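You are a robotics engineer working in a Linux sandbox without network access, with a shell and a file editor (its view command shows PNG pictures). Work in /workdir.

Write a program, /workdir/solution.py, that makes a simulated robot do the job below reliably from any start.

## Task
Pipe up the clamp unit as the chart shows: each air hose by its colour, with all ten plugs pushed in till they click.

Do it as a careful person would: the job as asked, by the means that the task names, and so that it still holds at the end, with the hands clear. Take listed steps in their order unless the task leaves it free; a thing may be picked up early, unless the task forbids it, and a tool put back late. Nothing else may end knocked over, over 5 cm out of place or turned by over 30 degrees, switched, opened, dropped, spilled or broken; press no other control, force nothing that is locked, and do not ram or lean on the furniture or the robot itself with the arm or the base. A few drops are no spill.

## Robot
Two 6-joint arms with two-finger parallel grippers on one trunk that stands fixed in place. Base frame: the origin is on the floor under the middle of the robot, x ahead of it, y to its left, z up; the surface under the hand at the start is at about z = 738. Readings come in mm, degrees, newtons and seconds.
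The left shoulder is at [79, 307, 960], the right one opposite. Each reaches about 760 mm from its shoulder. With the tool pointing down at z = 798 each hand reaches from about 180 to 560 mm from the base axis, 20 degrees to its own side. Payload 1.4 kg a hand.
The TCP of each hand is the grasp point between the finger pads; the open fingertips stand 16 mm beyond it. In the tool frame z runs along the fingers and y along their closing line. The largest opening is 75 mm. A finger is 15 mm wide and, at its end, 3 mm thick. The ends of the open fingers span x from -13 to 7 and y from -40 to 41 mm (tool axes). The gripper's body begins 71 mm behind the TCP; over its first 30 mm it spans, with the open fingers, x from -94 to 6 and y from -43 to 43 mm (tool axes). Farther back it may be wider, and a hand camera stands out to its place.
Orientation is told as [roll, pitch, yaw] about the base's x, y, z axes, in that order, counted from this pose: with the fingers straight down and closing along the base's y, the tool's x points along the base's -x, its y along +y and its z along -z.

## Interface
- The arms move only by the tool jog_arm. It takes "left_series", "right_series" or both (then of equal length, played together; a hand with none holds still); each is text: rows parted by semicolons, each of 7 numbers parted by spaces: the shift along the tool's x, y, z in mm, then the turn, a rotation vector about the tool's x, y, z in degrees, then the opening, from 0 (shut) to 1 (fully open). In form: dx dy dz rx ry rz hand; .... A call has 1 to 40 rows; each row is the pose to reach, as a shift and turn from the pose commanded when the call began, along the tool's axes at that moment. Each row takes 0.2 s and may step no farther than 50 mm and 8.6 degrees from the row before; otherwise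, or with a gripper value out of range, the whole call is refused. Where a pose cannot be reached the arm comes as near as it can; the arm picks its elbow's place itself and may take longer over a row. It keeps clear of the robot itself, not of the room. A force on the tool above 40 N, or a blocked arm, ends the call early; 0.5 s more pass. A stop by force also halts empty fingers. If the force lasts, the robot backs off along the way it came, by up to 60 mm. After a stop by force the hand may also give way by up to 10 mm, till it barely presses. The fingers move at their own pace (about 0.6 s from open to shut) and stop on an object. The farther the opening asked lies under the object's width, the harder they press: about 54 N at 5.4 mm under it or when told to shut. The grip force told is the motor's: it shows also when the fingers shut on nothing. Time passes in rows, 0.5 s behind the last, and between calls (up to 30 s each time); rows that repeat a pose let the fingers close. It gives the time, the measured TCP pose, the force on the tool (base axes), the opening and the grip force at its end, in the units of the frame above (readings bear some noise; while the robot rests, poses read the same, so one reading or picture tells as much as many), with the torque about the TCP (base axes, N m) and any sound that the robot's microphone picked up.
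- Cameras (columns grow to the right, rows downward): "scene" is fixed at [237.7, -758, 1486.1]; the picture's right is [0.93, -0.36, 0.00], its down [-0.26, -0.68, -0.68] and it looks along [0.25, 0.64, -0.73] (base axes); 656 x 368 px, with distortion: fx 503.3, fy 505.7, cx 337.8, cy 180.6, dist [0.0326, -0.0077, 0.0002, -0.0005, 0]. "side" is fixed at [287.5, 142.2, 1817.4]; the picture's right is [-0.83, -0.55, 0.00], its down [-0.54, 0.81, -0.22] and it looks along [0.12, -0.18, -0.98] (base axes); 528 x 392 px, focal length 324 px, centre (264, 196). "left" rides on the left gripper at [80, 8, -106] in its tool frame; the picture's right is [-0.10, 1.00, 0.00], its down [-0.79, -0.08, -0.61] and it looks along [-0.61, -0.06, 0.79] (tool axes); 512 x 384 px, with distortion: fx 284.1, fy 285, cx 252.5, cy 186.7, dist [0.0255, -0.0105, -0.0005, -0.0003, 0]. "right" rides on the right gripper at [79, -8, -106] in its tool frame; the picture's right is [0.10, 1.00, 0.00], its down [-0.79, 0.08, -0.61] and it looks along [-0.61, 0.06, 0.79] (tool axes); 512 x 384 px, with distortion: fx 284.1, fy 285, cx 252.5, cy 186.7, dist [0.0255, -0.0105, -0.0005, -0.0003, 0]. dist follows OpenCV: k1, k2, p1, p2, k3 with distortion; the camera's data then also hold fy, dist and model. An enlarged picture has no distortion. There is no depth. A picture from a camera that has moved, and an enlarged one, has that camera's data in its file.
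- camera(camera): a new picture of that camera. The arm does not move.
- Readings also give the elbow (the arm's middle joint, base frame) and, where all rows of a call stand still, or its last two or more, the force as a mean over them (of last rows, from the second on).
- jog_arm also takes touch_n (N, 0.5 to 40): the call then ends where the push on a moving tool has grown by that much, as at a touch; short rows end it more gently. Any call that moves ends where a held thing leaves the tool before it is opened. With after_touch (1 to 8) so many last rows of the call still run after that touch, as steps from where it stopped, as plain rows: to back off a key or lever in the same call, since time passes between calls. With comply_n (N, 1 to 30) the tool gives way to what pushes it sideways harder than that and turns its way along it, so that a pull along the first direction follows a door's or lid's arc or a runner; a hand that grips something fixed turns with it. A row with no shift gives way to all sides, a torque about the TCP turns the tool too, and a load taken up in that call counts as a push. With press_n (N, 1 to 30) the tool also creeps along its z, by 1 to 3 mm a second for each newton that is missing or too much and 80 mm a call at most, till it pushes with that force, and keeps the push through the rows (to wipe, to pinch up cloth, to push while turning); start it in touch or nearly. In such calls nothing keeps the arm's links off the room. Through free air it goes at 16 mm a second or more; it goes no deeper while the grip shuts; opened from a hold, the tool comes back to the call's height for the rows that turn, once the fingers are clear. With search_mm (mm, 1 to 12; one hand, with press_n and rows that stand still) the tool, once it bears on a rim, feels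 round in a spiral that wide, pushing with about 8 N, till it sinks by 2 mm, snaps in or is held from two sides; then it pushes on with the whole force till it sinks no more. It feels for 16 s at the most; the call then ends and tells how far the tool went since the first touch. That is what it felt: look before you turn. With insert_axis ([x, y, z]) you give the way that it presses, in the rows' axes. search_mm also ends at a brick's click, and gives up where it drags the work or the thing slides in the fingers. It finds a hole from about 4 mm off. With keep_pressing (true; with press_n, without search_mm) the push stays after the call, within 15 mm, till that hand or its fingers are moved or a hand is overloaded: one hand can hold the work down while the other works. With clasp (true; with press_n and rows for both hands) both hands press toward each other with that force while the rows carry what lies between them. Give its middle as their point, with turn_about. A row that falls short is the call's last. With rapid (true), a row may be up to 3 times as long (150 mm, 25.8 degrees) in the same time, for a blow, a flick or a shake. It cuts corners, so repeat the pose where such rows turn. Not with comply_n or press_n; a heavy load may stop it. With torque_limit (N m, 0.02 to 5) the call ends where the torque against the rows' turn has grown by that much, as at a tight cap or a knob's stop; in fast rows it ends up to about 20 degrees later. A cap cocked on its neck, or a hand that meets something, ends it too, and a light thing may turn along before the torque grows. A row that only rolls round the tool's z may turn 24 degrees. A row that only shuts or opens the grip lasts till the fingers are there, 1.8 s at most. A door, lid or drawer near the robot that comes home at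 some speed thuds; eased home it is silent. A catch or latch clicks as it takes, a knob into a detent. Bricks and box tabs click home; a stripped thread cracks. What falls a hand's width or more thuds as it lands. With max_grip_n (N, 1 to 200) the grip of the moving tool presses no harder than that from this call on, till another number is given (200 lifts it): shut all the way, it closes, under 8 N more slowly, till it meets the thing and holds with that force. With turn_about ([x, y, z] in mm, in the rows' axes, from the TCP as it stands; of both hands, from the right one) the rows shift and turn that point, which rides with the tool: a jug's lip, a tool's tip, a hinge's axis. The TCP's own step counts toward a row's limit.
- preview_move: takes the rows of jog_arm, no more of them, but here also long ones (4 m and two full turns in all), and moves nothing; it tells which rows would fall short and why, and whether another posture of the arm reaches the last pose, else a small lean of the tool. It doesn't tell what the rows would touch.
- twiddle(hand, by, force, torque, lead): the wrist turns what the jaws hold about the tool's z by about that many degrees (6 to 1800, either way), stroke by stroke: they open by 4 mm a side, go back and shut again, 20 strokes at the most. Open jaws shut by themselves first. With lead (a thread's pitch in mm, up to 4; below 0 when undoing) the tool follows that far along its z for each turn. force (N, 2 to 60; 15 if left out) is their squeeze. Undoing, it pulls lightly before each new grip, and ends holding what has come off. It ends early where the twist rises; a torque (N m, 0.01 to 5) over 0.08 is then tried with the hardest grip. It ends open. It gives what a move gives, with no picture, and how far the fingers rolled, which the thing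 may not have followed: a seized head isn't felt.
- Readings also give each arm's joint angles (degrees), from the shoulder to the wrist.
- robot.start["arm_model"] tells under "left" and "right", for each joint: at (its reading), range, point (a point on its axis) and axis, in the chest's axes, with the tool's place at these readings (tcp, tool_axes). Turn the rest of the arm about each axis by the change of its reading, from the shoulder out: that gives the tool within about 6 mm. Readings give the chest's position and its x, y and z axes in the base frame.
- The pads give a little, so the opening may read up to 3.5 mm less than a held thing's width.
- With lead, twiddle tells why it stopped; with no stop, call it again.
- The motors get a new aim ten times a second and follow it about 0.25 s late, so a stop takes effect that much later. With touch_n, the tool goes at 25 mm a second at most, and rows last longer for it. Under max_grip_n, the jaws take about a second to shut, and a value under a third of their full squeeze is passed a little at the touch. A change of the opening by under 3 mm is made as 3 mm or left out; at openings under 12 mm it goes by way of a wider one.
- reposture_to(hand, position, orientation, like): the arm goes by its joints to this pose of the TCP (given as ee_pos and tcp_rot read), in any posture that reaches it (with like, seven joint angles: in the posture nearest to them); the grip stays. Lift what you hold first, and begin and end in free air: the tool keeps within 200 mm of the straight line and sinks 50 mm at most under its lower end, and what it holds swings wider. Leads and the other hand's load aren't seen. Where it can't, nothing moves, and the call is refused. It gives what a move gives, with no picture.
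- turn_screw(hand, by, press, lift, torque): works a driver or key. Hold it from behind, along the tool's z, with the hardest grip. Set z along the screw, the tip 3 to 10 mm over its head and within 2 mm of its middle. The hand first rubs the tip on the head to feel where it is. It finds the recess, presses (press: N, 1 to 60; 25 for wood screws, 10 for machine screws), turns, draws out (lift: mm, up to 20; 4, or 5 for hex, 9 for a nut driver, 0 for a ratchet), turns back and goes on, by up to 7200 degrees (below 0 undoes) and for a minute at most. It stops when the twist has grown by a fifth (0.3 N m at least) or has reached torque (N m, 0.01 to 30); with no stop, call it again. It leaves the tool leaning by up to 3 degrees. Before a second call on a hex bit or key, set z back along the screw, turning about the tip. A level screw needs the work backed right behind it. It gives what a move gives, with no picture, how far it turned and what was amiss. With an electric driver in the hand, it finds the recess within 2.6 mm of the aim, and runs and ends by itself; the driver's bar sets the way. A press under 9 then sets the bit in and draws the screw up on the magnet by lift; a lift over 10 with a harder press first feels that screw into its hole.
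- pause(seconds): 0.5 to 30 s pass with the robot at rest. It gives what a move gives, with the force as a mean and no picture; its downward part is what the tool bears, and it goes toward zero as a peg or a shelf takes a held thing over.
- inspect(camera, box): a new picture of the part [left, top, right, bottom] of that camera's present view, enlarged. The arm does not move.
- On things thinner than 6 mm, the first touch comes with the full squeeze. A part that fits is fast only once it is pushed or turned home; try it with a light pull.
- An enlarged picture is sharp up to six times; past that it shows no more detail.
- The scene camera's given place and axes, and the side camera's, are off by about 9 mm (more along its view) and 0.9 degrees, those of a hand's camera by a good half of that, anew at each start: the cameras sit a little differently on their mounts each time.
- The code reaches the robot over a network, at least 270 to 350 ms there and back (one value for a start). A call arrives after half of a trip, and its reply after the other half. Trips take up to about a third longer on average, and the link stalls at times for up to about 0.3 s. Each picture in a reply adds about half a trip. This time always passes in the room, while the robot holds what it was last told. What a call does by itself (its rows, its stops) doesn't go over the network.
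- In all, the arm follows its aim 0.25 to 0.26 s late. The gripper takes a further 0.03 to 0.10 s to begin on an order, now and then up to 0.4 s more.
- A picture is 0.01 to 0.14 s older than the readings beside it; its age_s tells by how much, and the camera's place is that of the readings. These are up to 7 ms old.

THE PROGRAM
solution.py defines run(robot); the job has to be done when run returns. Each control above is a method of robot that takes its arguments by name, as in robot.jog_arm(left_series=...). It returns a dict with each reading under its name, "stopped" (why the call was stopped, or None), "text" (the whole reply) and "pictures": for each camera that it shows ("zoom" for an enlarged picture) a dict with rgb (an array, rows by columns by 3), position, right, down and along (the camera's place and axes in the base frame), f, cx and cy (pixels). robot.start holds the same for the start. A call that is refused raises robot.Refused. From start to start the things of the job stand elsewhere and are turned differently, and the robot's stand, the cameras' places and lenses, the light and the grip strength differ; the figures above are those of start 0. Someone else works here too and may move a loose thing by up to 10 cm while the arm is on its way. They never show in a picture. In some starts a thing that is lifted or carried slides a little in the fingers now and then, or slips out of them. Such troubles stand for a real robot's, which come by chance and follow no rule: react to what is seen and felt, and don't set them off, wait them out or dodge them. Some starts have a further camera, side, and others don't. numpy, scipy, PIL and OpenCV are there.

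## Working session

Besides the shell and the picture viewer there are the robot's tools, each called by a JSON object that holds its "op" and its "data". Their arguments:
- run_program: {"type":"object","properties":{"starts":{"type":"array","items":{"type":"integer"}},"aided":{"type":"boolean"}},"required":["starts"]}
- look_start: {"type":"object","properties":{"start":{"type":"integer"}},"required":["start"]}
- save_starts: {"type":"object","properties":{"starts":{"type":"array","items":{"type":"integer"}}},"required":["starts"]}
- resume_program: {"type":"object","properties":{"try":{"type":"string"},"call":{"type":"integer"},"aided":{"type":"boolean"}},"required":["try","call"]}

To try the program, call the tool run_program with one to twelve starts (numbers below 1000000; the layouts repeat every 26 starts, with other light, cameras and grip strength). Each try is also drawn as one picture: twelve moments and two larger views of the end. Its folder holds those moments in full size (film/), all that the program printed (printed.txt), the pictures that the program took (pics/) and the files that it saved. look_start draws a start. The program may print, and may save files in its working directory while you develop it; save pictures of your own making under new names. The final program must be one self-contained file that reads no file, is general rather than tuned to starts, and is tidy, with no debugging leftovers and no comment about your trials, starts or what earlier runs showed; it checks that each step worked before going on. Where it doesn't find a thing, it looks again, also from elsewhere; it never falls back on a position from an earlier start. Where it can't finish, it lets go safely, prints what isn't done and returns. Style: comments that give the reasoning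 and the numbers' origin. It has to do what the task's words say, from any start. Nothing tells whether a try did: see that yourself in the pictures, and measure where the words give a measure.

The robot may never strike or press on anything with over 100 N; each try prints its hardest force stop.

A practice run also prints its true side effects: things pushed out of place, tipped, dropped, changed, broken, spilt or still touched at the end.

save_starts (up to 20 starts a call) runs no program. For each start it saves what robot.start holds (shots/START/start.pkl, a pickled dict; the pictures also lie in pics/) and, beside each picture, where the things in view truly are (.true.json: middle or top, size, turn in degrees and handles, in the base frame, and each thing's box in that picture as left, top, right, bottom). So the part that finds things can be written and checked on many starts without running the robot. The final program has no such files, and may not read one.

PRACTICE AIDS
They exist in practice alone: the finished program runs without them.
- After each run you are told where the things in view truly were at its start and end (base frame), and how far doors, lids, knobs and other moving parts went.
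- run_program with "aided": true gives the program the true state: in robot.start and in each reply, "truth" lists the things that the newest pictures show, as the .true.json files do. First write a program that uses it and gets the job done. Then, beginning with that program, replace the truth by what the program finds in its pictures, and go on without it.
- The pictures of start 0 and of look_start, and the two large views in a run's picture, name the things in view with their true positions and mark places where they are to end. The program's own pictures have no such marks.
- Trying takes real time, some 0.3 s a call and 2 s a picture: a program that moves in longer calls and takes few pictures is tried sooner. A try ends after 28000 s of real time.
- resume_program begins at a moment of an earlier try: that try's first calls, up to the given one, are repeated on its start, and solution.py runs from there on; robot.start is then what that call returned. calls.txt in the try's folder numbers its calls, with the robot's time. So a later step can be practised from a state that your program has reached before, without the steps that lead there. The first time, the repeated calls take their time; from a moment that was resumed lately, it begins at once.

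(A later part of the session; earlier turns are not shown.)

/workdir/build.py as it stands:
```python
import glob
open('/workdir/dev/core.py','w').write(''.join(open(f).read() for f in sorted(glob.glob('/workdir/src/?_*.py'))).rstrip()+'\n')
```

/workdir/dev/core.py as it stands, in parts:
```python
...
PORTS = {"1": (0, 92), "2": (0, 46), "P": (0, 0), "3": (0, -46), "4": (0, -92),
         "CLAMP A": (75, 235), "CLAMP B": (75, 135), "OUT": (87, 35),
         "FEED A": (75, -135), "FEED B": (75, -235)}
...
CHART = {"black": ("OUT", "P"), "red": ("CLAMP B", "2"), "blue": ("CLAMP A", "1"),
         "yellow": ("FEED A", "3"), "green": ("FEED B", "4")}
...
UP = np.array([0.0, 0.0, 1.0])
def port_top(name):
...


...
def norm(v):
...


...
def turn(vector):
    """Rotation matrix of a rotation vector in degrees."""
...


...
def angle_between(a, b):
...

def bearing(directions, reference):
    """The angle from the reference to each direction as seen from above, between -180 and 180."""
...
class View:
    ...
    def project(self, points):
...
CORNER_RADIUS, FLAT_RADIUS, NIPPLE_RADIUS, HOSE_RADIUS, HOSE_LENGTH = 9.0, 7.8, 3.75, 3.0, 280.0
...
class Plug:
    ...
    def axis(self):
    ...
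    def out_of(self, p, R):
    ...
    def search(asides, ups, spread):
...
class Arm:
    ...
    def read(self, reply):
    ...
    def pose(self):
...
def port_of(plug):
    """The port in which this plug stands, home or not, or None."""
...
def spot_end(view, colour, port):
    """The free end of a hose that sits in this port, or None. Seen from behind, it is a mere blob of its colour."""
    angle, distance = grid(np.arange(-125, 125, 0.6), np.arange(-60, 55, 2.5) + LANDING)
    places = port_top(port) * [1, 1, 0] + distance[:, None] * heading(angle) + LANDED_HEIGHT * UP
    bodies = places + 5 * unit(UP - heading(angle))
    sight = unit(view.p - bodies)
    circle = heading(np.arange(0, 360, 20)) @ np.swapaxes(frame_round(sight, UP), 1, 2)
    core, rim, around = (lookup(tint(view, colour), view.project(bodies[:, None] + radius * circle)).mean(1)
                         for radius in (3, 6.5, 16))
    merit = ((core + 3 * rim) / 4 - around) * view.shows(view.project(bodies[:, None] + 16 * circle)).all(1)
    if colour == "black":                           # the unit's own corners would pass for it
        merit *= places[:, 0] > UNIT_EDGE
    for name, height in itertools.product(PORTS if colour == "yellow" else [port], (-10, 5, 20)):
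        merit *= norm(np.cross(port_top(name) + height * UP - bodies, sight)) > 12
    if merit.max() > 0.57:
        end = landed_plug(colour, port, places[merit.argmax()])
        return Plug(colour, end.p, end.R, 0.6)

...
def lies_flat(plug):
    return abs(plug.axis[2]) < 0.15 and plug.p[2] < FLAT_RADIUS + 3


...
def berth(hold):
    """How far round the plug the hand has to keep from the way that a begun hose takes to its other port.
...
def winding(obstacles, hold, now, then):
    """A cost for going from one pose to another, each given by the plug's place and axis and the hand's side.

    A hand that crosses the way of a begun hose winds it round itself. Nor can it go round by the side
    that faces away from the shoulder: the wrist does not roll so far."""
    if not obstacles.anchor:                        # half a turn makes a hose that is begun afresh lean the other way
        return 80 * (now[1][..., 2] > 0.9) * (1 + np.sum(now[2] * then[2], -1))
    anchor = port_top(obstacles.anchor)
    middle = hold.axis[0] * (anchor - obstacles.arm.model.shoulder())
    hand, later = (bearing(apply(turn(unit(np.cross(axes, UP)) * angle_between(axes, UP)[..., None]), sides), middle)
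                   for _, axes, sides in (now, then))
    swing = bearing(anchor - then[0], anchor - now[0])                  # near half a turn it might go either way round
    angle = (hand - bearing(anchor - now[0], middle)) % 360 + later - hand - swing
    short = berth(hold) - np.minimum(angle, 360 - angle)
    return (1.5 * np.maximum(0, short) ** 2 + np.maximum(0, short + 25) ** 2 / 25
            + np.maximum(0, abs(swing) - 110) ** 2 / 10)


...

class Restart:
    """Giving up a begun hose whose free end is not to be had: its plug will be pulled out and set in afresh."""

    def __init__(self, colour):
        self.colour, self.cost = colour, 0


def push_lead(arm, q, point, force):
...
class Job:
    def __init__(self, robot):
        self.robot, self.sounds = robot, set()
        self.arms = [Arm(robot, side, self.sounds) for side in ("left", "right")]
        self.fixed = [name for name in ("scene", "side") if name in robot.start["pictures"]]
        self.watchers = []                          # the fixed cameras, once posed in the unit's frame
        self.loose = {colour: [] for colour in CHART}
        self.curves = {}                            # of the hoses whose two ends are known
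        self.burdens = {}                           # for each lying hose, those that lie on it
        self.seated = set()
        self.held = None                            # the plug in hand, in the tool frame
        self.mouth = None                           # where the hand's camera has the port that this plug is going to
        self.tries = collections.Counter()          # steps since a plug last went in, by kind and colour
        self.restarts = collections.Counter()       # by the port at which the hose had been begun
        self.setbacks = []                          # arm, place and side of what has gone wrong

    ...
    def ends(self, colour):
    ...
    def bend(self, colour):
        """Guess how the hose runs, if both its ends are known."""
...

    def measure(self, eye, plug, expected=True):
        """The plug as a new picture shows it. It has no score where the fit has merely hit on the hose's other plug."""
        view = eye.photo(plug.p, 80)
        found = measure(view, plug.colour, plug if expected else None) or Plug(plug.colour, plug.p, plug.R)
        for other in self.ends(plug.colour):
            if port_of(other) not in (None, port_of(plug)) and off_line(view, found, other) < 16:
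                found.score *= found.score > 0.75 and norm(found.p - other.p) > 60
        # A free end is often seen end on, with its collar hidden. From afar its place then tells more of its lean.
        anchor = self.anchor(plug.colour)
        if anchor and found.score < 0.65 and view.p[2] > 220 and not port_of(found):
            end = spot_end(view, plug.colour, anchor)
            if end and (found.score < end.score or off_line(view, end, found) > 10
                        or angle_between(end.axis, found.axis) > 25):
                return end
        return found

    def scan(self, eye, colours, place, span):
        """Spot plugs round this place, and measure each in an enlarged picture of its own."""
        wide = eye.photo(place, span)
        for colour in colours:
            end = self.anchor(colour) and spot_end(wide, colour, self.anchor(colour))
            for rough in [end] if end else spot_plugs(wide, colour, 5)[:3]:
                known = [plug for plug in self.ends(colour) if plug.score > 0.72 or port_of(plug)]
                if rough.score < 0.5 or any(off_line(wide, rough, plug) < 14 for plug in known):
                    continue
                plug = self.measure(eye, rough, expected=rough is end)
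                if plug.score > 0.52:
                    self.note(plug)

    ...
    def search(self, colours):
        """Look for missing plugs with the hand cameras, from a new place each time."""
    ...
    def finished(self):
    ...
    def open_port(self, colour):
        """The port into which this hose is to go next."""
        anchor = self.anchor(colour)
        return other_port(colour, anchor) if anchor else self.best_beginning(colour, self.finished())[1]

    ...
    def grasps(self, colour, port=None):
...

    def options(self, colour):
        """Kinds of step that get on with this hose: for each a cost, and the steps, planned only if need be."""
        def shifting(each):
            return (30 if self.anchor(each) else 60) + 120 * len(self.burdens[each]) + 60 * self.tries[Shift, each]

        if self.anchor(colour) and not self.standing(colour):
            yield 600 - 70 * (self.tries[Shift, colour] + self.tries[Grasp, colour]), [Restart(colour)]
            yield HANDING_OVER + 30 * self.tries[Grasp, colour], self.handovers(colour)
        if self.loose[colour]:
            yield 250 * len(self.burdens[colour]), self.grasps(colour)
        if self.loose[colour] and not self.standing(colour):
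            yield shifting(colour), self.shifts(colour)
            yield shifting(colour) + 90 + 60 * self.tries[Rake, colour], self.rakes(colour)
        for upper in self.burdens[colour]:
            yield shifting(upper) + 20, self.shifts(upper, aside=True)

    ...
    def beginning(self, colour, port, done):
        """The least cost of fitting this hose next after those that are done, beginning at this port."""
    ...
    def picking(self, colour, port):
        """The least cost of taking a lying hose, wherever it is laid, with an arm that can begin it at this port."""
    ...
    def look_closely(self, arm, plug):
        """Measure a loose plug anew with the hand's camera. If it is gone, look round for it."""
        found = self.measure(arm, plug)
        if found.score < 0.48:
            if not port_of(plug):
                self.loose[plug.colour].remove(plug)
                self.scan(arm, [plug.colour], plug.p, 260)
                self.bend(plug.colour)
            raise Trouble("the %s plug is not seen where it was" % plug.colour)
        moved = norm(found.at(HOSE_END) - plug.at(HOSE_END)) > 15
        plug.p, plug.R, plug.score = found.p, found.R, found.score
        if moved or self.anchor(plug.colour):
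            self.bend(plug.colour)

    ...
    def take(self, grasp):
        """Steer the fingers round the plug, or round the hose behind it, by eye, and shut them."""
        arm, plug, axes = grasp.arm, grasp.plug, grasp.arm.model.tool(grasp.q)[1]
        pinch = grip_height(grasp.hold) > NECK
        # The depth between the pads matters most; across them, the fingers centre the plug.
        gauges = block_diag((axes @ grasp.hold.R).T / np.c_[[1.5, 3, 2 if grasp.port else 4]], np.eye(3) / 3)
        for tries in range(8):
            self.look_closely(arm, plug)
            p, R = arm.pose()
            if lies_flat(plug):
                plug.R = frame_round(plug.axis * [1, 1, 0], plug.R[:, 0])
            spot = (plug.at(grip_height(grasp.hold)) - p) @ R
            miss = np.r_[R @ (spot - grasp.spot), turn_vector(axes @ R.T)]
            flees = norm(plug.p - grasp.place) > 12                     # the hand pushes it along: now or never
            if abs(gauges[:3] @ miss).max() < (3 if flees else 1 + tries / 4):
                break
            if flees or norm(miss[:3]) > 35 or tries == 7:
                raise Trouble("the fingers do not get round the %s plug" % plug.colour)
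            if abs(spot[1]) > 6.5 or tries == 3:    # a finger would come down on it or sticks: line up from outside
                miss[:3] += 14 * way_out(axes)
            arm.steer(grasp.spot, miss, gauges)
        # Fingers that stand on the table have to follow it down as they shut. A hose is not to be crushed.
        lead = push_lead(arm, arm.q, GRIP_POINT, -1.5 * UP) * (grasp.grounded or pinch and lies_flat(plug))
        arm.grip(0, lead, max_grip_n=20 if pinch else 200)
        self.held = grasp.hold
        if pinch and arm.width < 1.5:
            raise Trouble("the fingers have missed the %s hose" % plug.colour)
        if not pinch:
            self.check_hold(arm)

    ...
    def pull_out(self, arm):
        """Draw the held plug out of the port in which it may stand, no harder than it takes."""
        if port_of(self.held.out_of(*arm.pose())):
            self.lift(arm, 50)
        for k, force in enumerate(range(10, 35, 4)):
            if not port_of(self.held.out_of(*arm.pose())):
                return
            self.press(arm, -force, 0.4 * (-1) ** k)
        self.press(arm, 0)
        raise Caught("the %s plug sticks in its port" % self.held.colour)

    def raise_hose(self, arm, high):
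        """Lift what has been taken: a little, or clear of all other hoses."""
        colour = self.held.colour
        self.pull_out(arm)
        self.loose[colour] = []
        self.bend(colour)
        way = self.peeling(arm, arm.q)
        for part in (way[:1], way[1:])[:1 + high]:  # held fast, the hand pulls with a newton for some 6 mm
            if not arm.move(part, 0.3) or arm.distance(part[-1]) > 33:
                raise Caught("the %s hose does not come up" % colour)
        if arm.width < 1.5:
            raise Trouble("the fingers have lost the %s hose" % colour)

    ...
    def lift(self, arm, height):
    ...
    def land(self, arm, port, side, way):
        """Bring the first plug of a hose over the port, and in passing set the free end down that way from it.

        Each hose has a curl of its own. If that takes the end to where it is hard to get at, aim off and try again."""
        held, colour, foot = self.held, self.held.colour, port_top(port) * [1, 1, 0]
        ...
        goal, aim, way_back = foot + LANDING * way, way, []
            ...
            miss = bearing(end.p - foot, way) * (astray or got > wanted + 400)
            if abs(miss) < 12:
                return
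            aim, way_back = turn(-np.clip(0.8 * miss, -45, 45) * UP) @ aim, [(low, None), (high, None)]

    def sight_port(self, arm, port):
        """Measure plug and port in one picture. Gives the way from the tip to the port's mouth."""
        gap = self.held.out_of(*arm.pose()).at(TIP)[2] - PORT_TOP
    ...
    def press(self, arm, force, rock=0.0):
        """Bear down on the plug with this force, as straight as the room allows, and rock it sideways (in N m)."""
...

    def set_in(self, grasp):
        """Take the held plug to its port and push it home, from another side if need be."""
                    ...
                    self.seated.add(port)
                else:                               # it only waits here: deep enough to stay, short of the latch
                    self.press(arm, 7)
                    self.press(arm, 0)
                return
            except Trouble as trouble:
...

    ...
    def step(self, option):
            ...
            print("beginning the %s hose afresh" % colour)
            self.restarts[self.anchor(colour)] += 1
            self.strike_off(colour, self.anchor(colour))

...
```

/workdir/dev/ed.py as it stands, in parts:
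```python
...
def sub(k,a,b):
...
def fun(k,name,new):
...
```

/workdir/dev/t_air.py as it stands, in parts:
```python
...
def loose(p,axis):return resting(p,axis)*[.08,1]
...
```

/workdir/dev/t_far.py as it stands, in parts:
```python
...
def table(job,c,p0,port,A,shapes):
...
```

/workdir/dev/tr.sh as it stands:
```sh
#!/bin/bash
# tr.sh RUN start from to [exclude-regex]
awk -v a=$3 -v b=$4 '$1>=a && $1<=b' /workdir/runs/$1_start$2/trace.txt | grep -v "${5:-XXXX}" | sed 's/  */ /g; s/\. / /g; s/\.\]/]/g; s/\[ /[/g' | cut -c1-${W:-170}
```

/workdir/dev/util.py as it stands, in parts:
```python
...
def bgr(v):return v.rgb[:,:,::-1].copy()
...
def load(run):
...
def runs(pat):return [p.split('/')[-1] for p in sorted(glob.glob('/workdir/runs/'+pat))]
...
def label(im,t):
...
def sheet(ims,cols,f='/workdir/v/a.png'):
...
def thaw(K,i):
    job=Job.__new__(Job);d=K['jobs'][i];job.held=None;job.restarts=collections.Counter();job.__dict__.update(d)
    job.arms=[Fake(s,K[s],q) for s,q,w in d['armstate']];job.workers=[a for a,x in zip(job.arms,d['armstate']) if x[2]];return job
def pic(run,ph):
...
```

View /workdir/v/a.png

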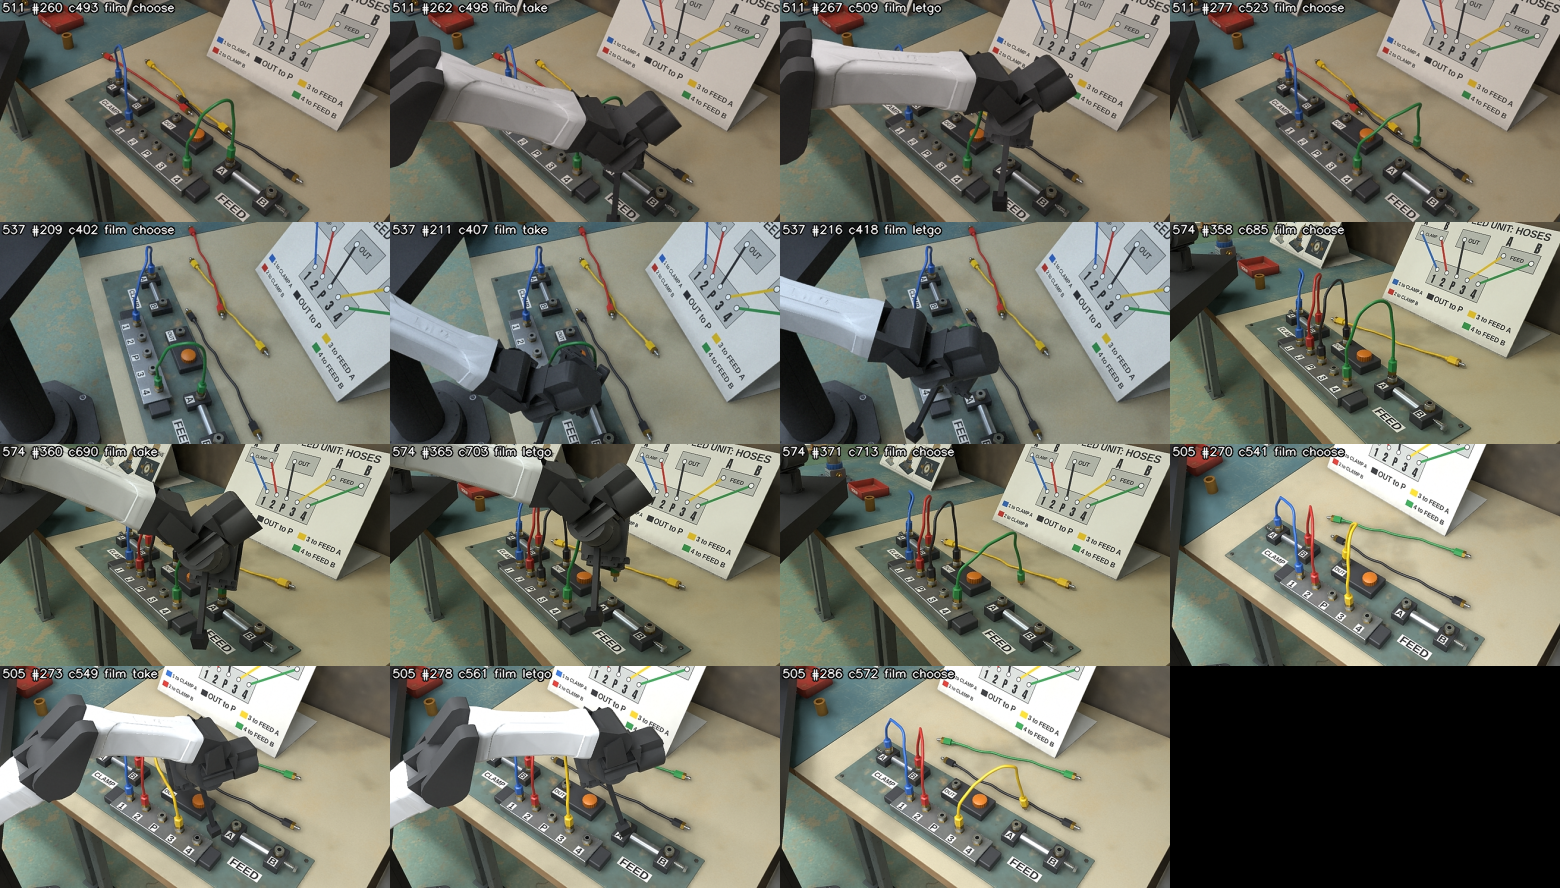

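```bash
cd /workdir/dev; for x in "574 765 812" ; do W=130 ./tr.sh 050 $x "\[\]\|creep\| port \[\|park\|look\|hold #"; echo; done; W=150 ./tr.sh 050 537 420 700 "\[\]\|creep\| port \[\|move\|hold #\|press"
```

```text
772 1496 press 4 True F [-0.7 -0.8 4.4] tip z -8.0 lean 0.4
774 1499 press 7 True F [3 -0.7 9.3] tip z -11.9 lean 0.3
775 1502 press 0 True F [-6.1 3 0.8] tip z -6.7 lean 0.5
778 1506 move let_go<handle<step 1 l [19 68 47 23 44 -39] [95 -94 84] err [-1.9 2.5 -10 ]
784 1514 survey green ['p[76.1 -136.8 56.6] tilt 1 az -85 s1.00']
785 1514 choose cost 54/54 op 32 [-3 -0 11.5] [15 61 72 -5 53 -21] [76 -137 57] sl 62 h 3 {}
785 1514 ## taking the green hose to port FEED B with the right arm
787 1525 move go<approach<handle 3 r [14 53 78 -2 52 -23] [43 -145 95] err [-2.3 0.9 -1.4]
790 1531 move go<approach<handle 3 r [14 56 67 12 50 -31] [48 -146 99] err [-0.7 -2.8 2.3]
792 1534 move approach<handle<step 1 r [14 64 57 18 47 -35] [61 -142 78] err [-0.1 -1.6 2.2]
804 1554 move lift<pull_out<raise_hose 1 r [16 66 55 18 51 -35] [68 -138 65] err [-0.2 -1.8 -48.8]
805 1558 ## !call 805 jog_arm {'stopped': 'stopped in row 14 (right hand): the arm was blocked; the commanded pose is now the meas
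806 1559 press -10 False F [-3.1 -0.5 0.2] tip z 50.6 lean 7.3
808 1563 move raise_hose<set_in<handle 1 r [15 61 49 28 50 -41] [69 -147 128] err [-13.1 3.7 -43.2]
808 1563 ## the green hose does not come up
811 1567 move let_go<handle<step 1 r [13 54 56 30 48 -44] [42 -160 157] err [1.1 -0.9 -3 ]

435 805 survey green ['p[150.2 -116.4 26.1] tilt 8 az 21 s0.65']
436 805 choose cost 231/25 op 23 [-3 0 11.5] [16 81 36 4 40 -30] [150 -116 26] sl 75 h 35 {'yellow': ['red']}
436 805 ## shifting the green hose with the left arm
439 827 look #231 p[153.7 -114.9 25.6] tilt 8 az 22 s0.90 in tool [-26 -4.2 -59.5]
442 831 look #233 p[150.1 -116.4 25.1] tilt 8 az 24 s0.91 in tool [-15.3 3 -46.4]
444 834 look #234 p[150.1 -116.2 25.1] tilt 8 az 28 s0.90 in tool [-0.9 -0.4 -36 ]
448 843 lay p[159.1 67.1 26.9] tilt 45 az 45 s0.00
466 863 survey green ['p[156.6 -119.1 25.9] tilt 0 az -5 s0.67']
467 863 choose cost 129/129 op 32 [-3 0 11.5] [19 84 27 19 63 -17] [157 -119 26] sl 55 h 2 {'yellow': ['red']}
467 863 ## taking the green hose to port FEED B with the right arm
470 886 look #249 p[156 -109.1 23.1] tilt 23 az -92 s0.67 in tool [-25.3 -14 -35.6]
473 895 look #250 p[152.9 -94.8 20.8] tilt 44 az -82 s0.81 in tool [-30.5 -10.1 -10.3]
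479 903 ## the green plug is not seen where it was
493 919 survey green ['p[80.9 -10.7 41.4] tilt 69 az 144 s0.77']
494 919 choose cost 205/3 op 23 [-3 -0 11.5] [19 68 42 41 69 19] [81 -11 41] sl 90 h 35 {'yellow': ['red']}
494 919 ## shifting the green hose with the left arm
497 942 look #266 p[81.3 -6.5 37.5] tilt 70 az 145 s0.88 in tool [-42.5 -4 -44.7]
500 945 look #268 p[80.8 -7.1 37.4] tilt 69 az 145 s0.89 in tool [-21.2 -1.5 -44.1]
502 949 look #269 p[80.8 -7.2 37.2] tilt 70 az 144 s0.90 in tool [0.2 2.4 -29.9]
506 958 lay p[144.5 80.5 25 ] tilt 45 az 50 s0.00
522 981 survey green ['p[142.3 4.9 19.3] tilt 49 az 122 s0.88']
523 981 ## beginning the green hose afresh
532 981 survey green ['p[0 -92 50.3] tilt 0 az -180 s1.00', 'p[142.3 4.9 19.3] tilt 49 az 122 s0.88']
533 981 choose cost 35/35 op 32 [-3 -0 11.5] [37 56 71 34 143 69] [0 -92 50] sl 55 h 2 {'yellow': ['red']}
533 981 ## taking the green hose to port 4 with the right arm
536 1009 look #292 p[-0.3 -90.7 49.9] tilt 1 az 3 s0.81 in tool [-18.1 -1.2 -31.7]
539 1012 look #294 p[-1 -93.8 49.7] tilt 1 az 35 s0.78 in tool [-10.6 2.7 -15.9]
541 1016 look #295 p[-0.9 -93.8 49.4] tilt 1 az 61 s0.73 in tool [-1 1.5 -2.5]
549 1036 ## !call 549 jog_arm {'stopped': 'stopped in row 8 (right hand): the arm was blocked; the commanded pose is now the measured one', 'heard': '
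561 1074 carried 4 side -116 aim 5
562 1074 end seen None #302
563 1074 end seen None #303
577 1098 !call 577 jog_arm {'heard': 'snap'}
589 1119 seat blue False [([-0.3, -0.0, -0.3], np.float64(0.74))]
591 1119 seat blue False [([-0.2, -0.1, -0.1], np.float64(0.67))]
593 1119 seat green False [([-0.3, -0.2, 0.8], np.float64(0.67))]
604 1119 survey green ['p[103.3 -74.7 17.5] tilt 70 az -89 s0.77']
605 1119 ## beginning the green hose afresh
614 1119 survey green ['p[0 -92 50.3] tilt 0 az -180 s1.00', 'p[103.2 -74.7 17.5] tilt 70 az -89 s0.78']
615 1119 choose cost 68/68 op 32 [-3 0 11.5] [36 66 49 60 140 85] [0 -92 50] sl 50 h 2 {'yellow': ['red']}
615 1119 ## taking the green hose to port 4 with the right arm
618 1158 look #339 p[-0.3 -93.1 49.3] tilt 0 az 94 s0.76 in tool [-18.7 -0.8 -38 ]
621 1162 look #341 p[-0.9 -93.6 49 ] tilt 2 az 98 s0.74 in tool [-8.7 2.4 -18 ]
623 1166 look #342 p[-0.5 -93.4 49.8] tilt 2 az 103 s0.75 in tool [-0.4 -1.3 -1.2]
631 1185 ## !call 631 jog_arm {'heard': 'pop'}
642 1224 carried 4 side -118 aim 0
643 1224 end seen None #349
644 1224 end seen None #350
659 1252 !call 659 jog_arm {'heard': 'snap'}
671 1270 seat blue False [([-0.3, 0.0, -0.3], np.float64(0.74))]
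673 1270 seat blue False [([-0.2, -0.1, -0.1], np.float64(0.67))]
675 1270 seat green False [([-0.6, -0.1, 0.2], np.float64(0.63))]
686 1270 survey green ['p[-26.1 -164 11.8] tilt 90 az 128 s0.88']
687 1270 ## beginning the green hose afresh
696 1270 survey green ['p[0 -92 50.3] tilt 0 az -180 s1.00', 'p[-26 -163.9 11.7] tilt 90 az 128 s0.87']
697 1270 choose cost 38/38 op 32 [-3 0 11.5] [36 66 49 60 140 85] [0 -92 50] sl 50 h 2 {'yellow': ['red']}
697 1270 ## taking the green hose to port 4 with the right arm
700 1308 look #387 p[-0.9 -90.3 48.8] tilt 1 az -29 s0.77 in tool [-16 3.5 -39.6]
```

```bash
cd /workdir/dev; W=150 ./tr.sh 050 8 240 470 "\[\]\|creep\| port \[\|move\|hold #"; python3 films.py 050 390 8:240-465
```

```text
240 482 look #129 p[274.7 -344.3 17.1] tilt 45 az -29 s0.86 in tool [-30.9 -2.3 -43.4]
243 488 look #130 p[274.2 -345.4 17.7] tilt 45 az -30 s0.87 in tool [-21.7 -10.7 -35.5]
246 492 look #132 p[272.8 -346.1 17.8] tilt 45 az -29 s0.83 in tool [-9.9 -6.7 -14.3]
248 496 look #133 p[273.5 -345.6 18 ] tilt 46 az -29 s0.63 in tool [-1.8 -4.7 -2.6]
250 500 look #134 p[272.9 -346.2 18.5] tilt 45 az -30 s0.60 in tool [0.9 0.3 -1.5]
255 511 lay p[286.4 -311.9 30 ] tilt 45 az -20 s0.60
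279 532 survey green ['p[289 -323.9 18.2] tilt 49 az -19 s0.63']
280 532 choose cost 48/48 op 32 [-3.2 -2.6 11.8] [-18 44 129 -36 147 102] [289 -324 18] sl 50 h 2 {}
280 532 ## taking the green hose to port FEED A with the right arm
283 559 look #156 p[288.3 -325.5 17.1] tilt 49 az -20 s0.83 in tool [-17.6 -5 -37.2]
286 562 look #158 p[288.5 -325.8 17.3] tilt 49 az -19 s0.88 in tool [-10.4 6 -15.5]
288 566 look #159 p[288.5 -327 17.1] tilt 49 az -18 s0.87 in tool [-1.9 4.8 -1.2]
295 581 carried FEED A side 116 False
308 606 press 4 True F [1.2 -0.2 5 ] tip z -3.7 lean 0.6
310 608 press 7 True F [1.1 -2 7.3] tip z -5.6 lean 0.3
311 610 press 0 True F [0.2 -0.2 0.9] tip z -4.1 lean 0.8
334 624 survey green ['p[74.7 -134.5 59.2] tilt 1 az -61 s1.00']
335 624 choose cost 10/10 op 32 [-3 -0 11.5] [66 67 53 9 54 -27] [75 -135 59] sl 55 h 2 {}
335 624 ## taking the green hose to port 4 with the left arm
338 647 look #191 p[93.5 -141.4 48 ] tilt 68 az 157 s0.83 in tool [-44.4 -33.4 12.6]
338 647 ## the green plug cannot be taken as it lies
361 659 survey green ['p[92.7 -138.9 54.3] tilt 68 az 157 s0.81']
362 659 choose cost 75/29 op 23 [-3 0 11.5] [65 72 45 5 74 38] [93 -139 54] sl 105 h 35 {}
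362 659 ## shifting the green hose with the left arm
365 686 look #212 p[93.4 -140.8 48.7] tilt 68 az 157 s0.80 in tool [-42.2 -5 -31.6]
368 690 look #214 p[94.5 -140.3 46.7] tilt 68 az 157 s0.85 in tool [-19.1 -7.2 -36.3]
370 694 look #215 p[95.3 -140.8 49.1] tilt 68 az 157 s0.78 in tool [-10.5 5.4 -27.8]
372 698 look #216 p[91.6 -142.7 47.6] tilt 68 az 157 s0.84 in tool [-7 -1.2 -36.2]
374 701 look #217 p[92.4 -143.1 48.6] tilt 68 az 157 s0.82 in tool [-1.3 -2.2 -32 ]
378 709 lay p[170.1 -31.1 26.9] tilt 45 az 65 s0.00
404 732 survey green ['p[227.8 -150.1 20.6] tilt 41 az 95 s0.90']
405 732 choose cost 50/9 op 32 [-3 0 11.5] [7 47 100 45 116 -68] [228 -150 21] sl -72 h 4 {}
405 732 ## shifting the green hose with the right arm
408 762 look #240 p[227.7 -149.7 20.7] tilt 40 az 96 s0.74 in tool [-32.7 -1.8 -24.2]
411 766 look #242 p[227.8 -151.9 20.3] tilt 40 az 95 s0.72 in tool [-17.7 -0.5 -9.9]
413 770 look #243 p[227.6 -152 20 ] tilt 40 az 95 s0.69 in tool [-4 2 -3.3]
415 775 look #244 p[227.6 -151.3 20.3] tilt 40 az 95 s0.68 in tool [-2.1 1.2 -2.9]
420 786 lay p[170.1 -31.1 25 ] tilt 45 az 65 s0.49
446 806 survey green ['p[231.4 -149.7 20.6] tilt 41 az 92 s0.89']
447 806 ## beginning the green hose afresh
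465 806 survey green ['p[75 -235 50.3] tilt 0 az -180 s1.00', 'p[231.4 -149.8 20.6] tilt 41 az 92 s0.91']
466 806 choose cost 59/59 op 38 [-3.1 -2.3 11.7] [26 55 92 61 103 -33] [138 -41 8] sl 58 h 2 {}
466 806 ## taking the yellow hose to port FEED A with the right arm
469 862 look #287 p[137.4 -41.7 8.1] tilt 90 az -92 s0.94 in tool [-38.7 8 -15.6]
```

View /workdir/v/a.png

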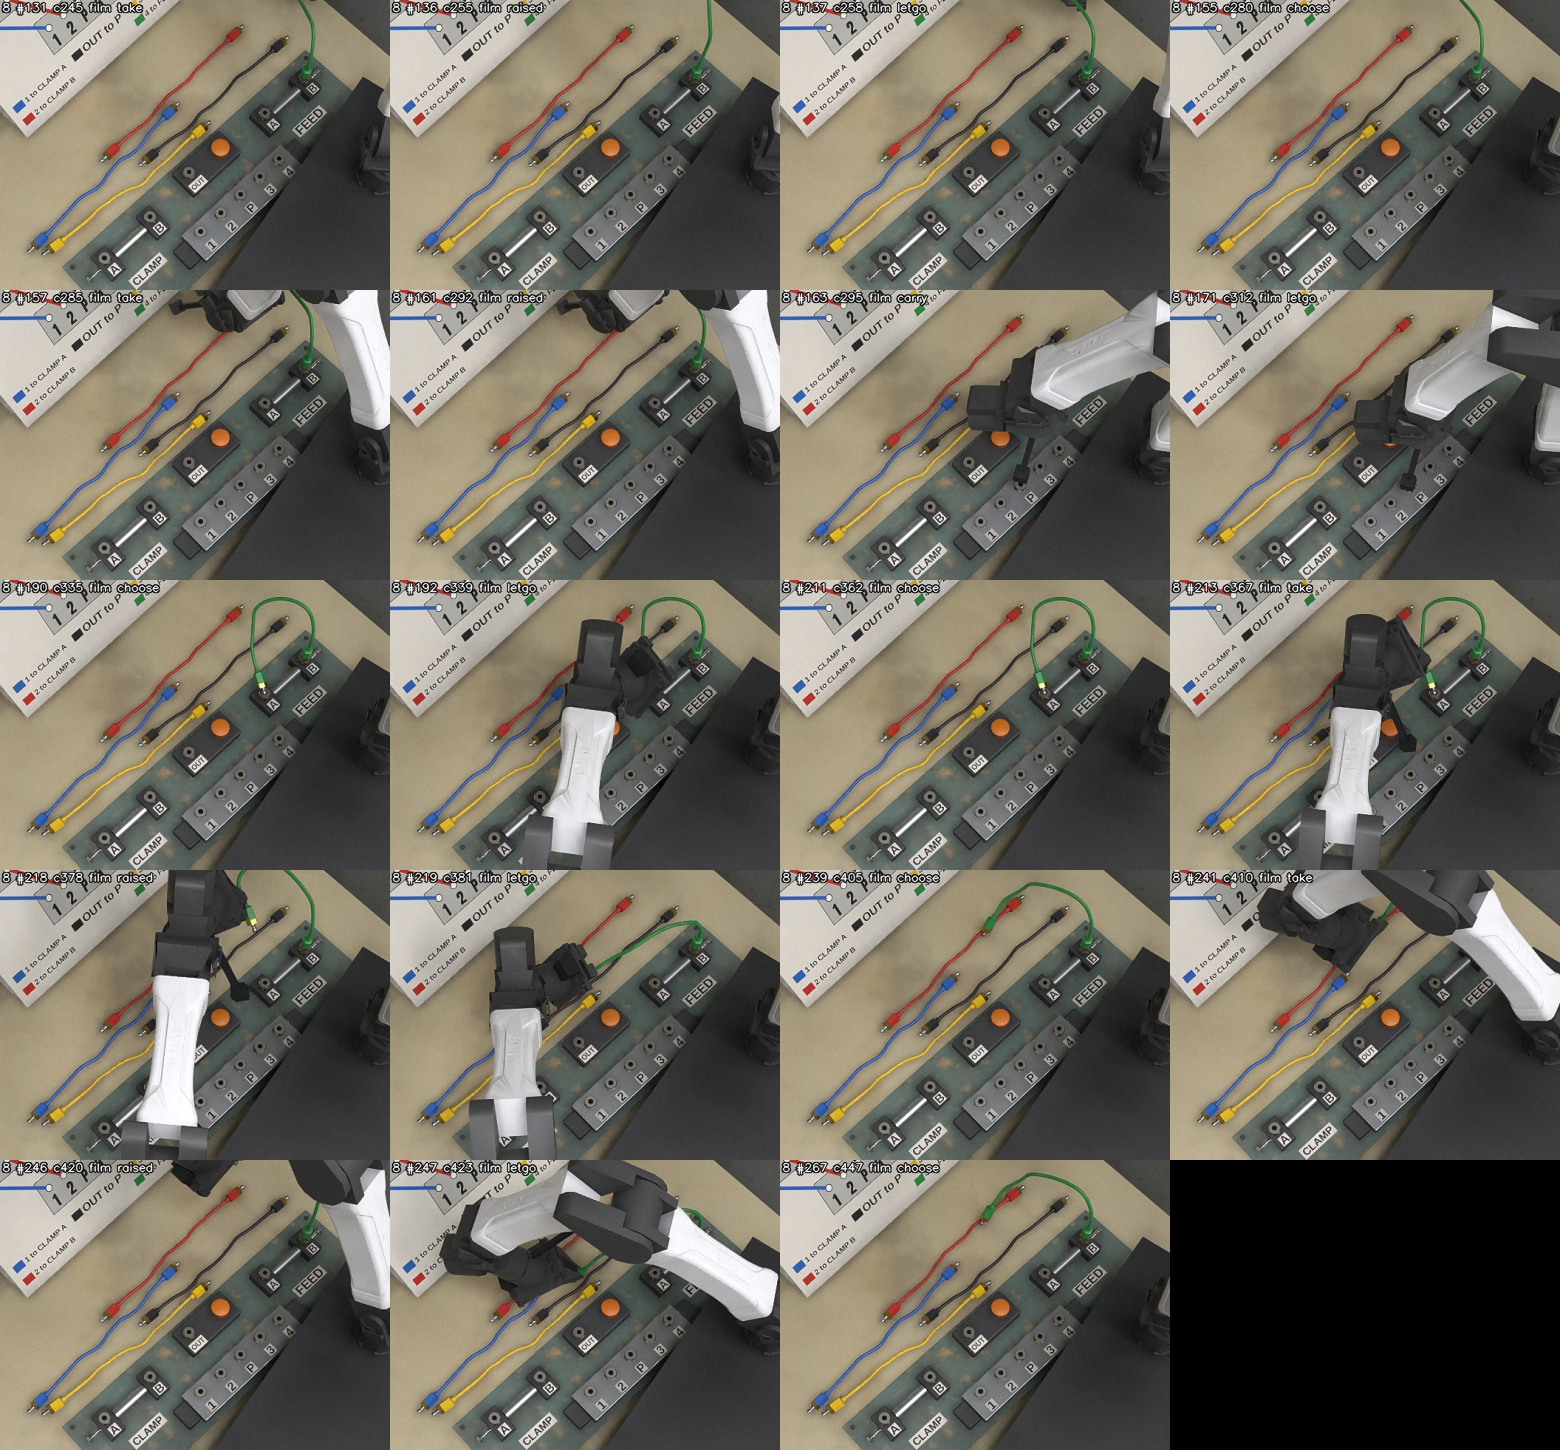

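```bash
cd /workdir/dev; cp core.py core_old.py; cat > e.py <<'EOF'
from ed import *
sub('f','''    for name, height in itertools.product(PORTS if colour == "yellow" else [port], (-10, 5, 20)):
        merit *= norm(np.cross(port_top(name) + height * UP - bodies, sight)) > 12
''','''    # So would the other plug and the hose's bend above that, and the ports' brass nuts for a yellow one.
    decoys = [(port_top(port) + height * UP, np.clip(height / 2, 14, 32)) for height in range(-10, 121, 13)]
    for place, radius in decoys + [(port_top(name) - 8 * UP, 13) for name in PORTS if colour == "yellow"]:
        merit *= norm(np.cross(place - bodies, sight)) > radius
''')
sub('g','''    return abs(plug.axis[2]) < 0.15 and plug.p[2] < FLAT_RADIUS + 3
''','''    """Whether the plug lies on the table. An outstretched arm reads heights up to 9 mm off, but tilts well."""
    return abs(plug.axis[2]) < 0.15 and plug.p[2] < FLAT_RADIUS + (10 if abs(plug.axis[2]) < 0.03 else 3)
''')
sub('g','''    angle = (hand - bearing(anchor - now[0], middle)) % 360 + later - hand - swing
    short = berth(hold) - np.minimum(angle, 360 - angle)
    return (1.5 * np.maximum(0, short) ** 2 + np.maximum(0, short + 25) ** 2 / 25
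            + np.maximum(0, abs(swing) - 110) ** 2 / 10)
''','''    first = (hand - bearing(anchor - now[0], middle)) % 360
    at_first, short = (berth(hold) - np.minimum(angle, 360 - angle) for angle in (first, first + later - hand - swing))
    return (1.5 * np.maximum(0, short) ** 2 + np.maximum(0, short + 25) ** 2 / 25
            + (np.maximum(0, abs(swing) - 110) ** 2 + np.maximum(0, at_first) ** 2 * (now[0][..., 2] > 45)) / 10)
''')
fun('g','Restart','''
class Restart:
    """Giving up a begun hose whose free end is not to be had: its plug will be pulled out and set in afresh."""

    def __init__(self, colour, cost):
        self.colour, self.cost = colour, cost
''')
sub('h','''self.tries[Grasp, colour]), [Restart(colour)]''','''self.tries[Grasp, colour]), self.fresh_starts(colour)''')
sub('h','''    def options(self, colour):''','''    def fresh_starts(self, colour):
        anchor, then = self.anchor(colour), copy.copy(self)
        port = self.best_beginning(colour, self.finished(), given_up=[anchor])[1]
        then.seated, then.loose = self.seated - {anchor}, {**self.loose, colour: self.ends(colour)}
        yield Restart(colour, min(grasp.cost for grasp in then.grasps(colour, port)))

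    def options(self, colour):''')
fun('h','best_beginning','''
    def best_beginning(self, colour, done, given_up=()):
        """Its cost and port: the manifold's if possible, for from there the free end rests within easy reach."""
        back, front = CHART[colour]
        failures = collections.Counter([*self.restarts, *given_up])
        options = [(self.beginning(colour, front, done) + 150 * failures[front], front)]
        if options[0][0] > 200:
            cost = self.beginning(colour, back, done) + 150 * failures[back]
            options.append((cost + 100 + self.picking(colour, back), back))
        return min(options)
''')
sub('h','''        self.restarts = collections.Counter()       # by the port at which the hose had been begun
''','''        self.restarts = []                          # the ports at which hoses were begun in vain
        self.blanks = []                            # places at which the hand's camera has missed a plug of late
''')
sub('h','''            self.restarts[self.anchor(colour)] += 1''','''            self.restarts.append(self.anchor(colour))''')
sub('h','''    def measure(self, eye, plug, expected=True):''','''    def free_end(self, view, colour):
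        """The blob that is the free end of a begun hose, unless the hand has twice found nothing there."""
        end = self.anchor(colour) and spot_end(view, colour, self.anchor(colour))
        return end if end and sum(norm(end.p - place) < 12 for place in self.blanks) < 2 else None

    def measure(self, eye, plug, expected=True):''')
sub('h','''        anchor = self.anchor(plug.colour)
        if anchor and found.score < 0.65 and view.p[2] > 220 and not port_of(found):
            end = spot_end(view, plug.colour, anchor)
''','''        if found.score < 0.65 and view.p[2] > 220 and not port_of(found):
            end = self.free_end(view, plug.colour)
''')
sub('h','''            end = self.anchor(colour) and spot_end(wide, colour, self.anchor(colour))
''','''            end = self.free_end(wide, colour)
''')
sub('h','''                self.loose[plug.colour].remove(plug)
''','''                self.loose[plug.colour].remove(plug)
                self.blanks.append(plug.p)
''')
sub('h','''        self.held = grasp.hold
''','''        self.held, self.blanks = grasp.hold, []
''')
sub('h','''        colour = self.held.colour
        self.pull_out(arm)
        self.loose[colour] = []
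        self.bend(colour)
        way =''','''        colour, stood = self.held.colour, port_of(self.held.out_of(*arm.pose()))
        self.pull_out(arm)
        self.loose[colour] = []
        self.bend(colour)
        if stood and self.anchor(colour):           # any higher, and the hose would be drawn taut
            return
        way =''')
sub('h','''            self.lift(arm, 50)''','''            self.lift(arm, 45)''')
sub('h','''                else:                               # it only waits here: deep enough to stay, short of the latch
                    self.press(arm, 7)
                    self.press(arm, 0)
''','''                else:
                    self.lodge(arm, port)
''')
sub('h','''    def set_in(self, grasp):''','''    def lodge(self, arm, port):
        """Set a plug that only waits here deep enough to stay upright, yet short of the latch, which begins at 7 mm."""
        for force in (6, 8, 10, 12):
            if self.sight_port(arm, port)[2] > 5.5:
                break
            self.press(arm, force)
        self.press(arm, 0)

    def set_in(self, grasp):''')
sub('h','''            if abs(miss) < 12:
                return
            aim, way_back = turn(-np.clip(0.8 * miss, -45, 45) * UP) @ aim, [(low, None), (high, None)]
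''','''            aim, way_back = turn(-np.clip(0.8 * miss, -45, 45) * UP) @ aim, [(low, None), (high, None)]
            if abs(miss) < 12 or angle_between(aim, way) > 60 or aim[0] < 0:        # never towards the robot
                return
''')
EOF
python3 e.py; sed -i 's/job.restarts=collections.Counter();job.__dict__.update(d)/job.blanks=[];job.__dict__.update(d);job.restarts=list(collections.Counter(d.get("restarts",[])).elements())/' util.py; grep -n restarts sim.py; cd ..; python3 build.py; cd dev; cat > t_e.py <<'EOF'
from util import *
import core_old,re
ims=[];n=0
for run in runs('045_*')+runs('046_*')+runs('048_*')+runs('050_*'):
    T=open('/workdir/runs/%s/trace.txt'%run).read().split('\n');PH=None
    for l in T:
        m=re.search(r'taking the (\w+) hose to port (.*) with',l)
        if m:c,port=m.groups()
        m=re.search(r'aim (-?\d+)',l)
        if m:aim=m[1]
        m=re.search(r'end seen (\S+) #(\d+)',l)
        if m:
            PH=PH or load(run)[0];ph=PH[int(m[2])];v=pic('',ph);e=spot_end(v,c,port);o=core_old.spot_end(v,c,port);n+=1
            if (e is None)!=(o is None) or e and norm(e.p-o.p)>8:
                im=bgr(v)
                for x,col in((o,(255,0,255)),(e,(255,255,0))):
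                    if x:cv2.circle(im,tuple(v.project(x.p).astype(int).tolist()),22,col,3)
                ims.append(label(cv2.resize(im,(260,170),interpolation=cv2.INTER_AREA),'%s %s %s aim %s'%(run[:3]+run[9:],c,port,aim)))
            v.rgb=None;v.tints={}
print(n,len(ims));sheet(ims,6)
EOF
python3 t_e.py
```

```text
344 23
```

View /workdir/v/a.png

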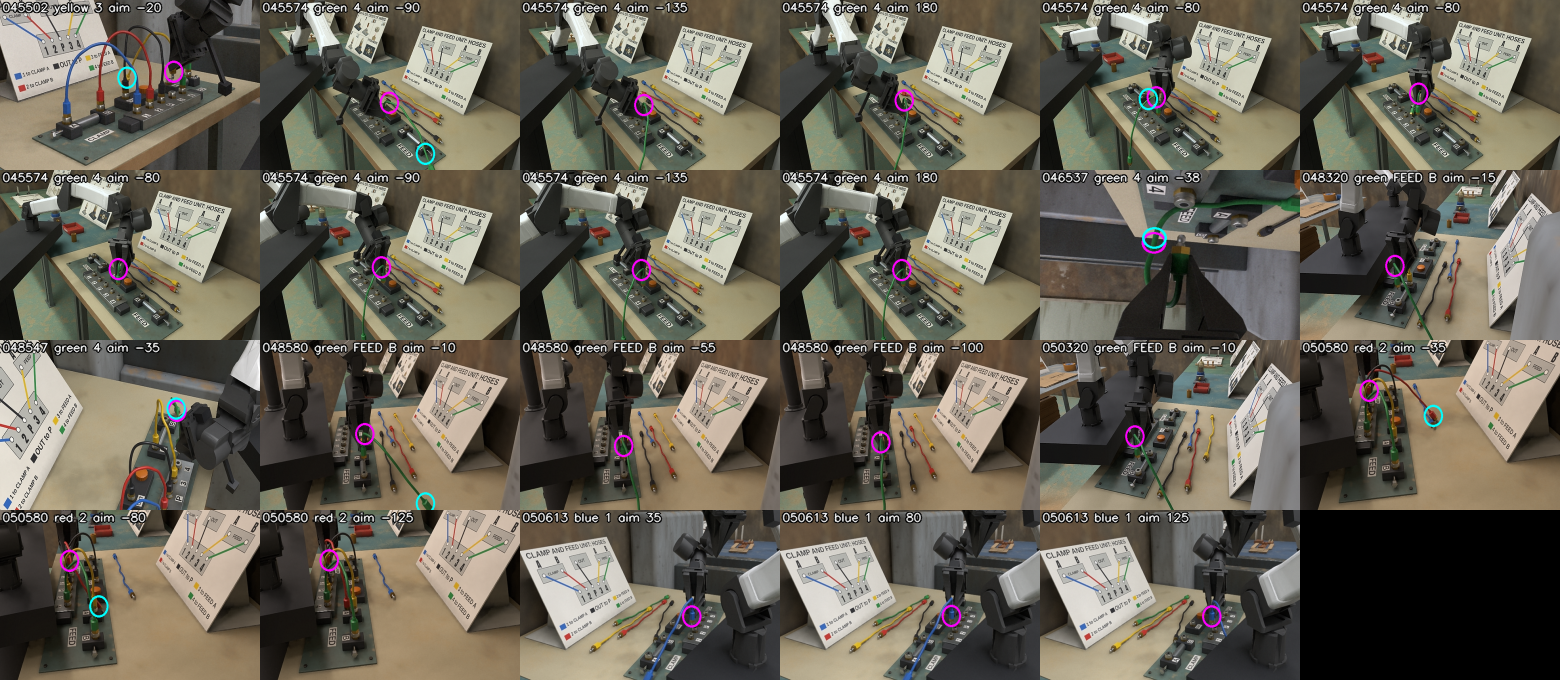

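```bash
cd /workdir/dev; cat > e.py <<'EOF'
from ed import *
sub('f','''    for place, radius in decoys + [(port_top(name) - 8 * UP, 13) for name in PORTS if colour == "yellow"]:
''','''    decoys += [(port_top(name) + height * UP, 12) for name in PORTS for height in (-10, 5) if colour == "yellow"]
    for place, radius in decoys:
''')
sub('f',"and the ports' brass nuts for a yellow one.","and brass nuts and collars for a yellow one.")
EOF
python3 e.py; cd ..; python3 build.py; cd dev; cat > t_e2.py <<'EOF'
from util import *
import core_old,re
ims=[]
for run,c,port,ks in(('045_start502','yellow','3',None),('048_start505','blue','1',(234,240)),('048_start8','yellow','3',(319,326)),('050_start537','green','4',(553,))):
    PH=load(run)[0]
    if ks is None:
        T=open('/workdir/runs/%s/trace.txt'%run).read();ks=[int(re.search(r'carried 3 side \S+ aim -20\n.*#(\d+)',T)[1])]
    for k in ks:
        v=pic('',PH[k]);e=spot_end(v,c,port);o=core_old.spot_end(v,c,port);im=bgr(v)
        for x,col in((o,(255,0,255)),(e,(255,255,0))):
            if x:cv2.circle(im,tuple(v.project(x.p).astype(int).tolist()),22+4*(x is o),col,1);print(run,x.p)
        ims.append(label(cv2.resize(im,(520,340),interpolation=cv2.INTER_AREA),run))
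sheet(ims,3)
EOF
python3 t_e2.py
```

```text
045_start502 [ 146.8 -263.6   21. ]
045_start502 [ 214.5 -114.    21. ]
048_start505 [-40.5 308.2  21. ]
048_start505 [-40.5 308.2  21. ]
048_start505 [-52.3 308.3  21. ]
048_start505 [-52.3 308.3  21. ]
048_start8 [  -9.8 -260.8   21. ]
048_start8 [  -9.8 -260.8   21. ]
048_start8 [ -12.4 -268.2   21. ]
048_start8 [ -12.4 -268.2   21. ]
050_start537 [26.9 86.  21. ]
050_start537 [26.9 86.  21. ]
```

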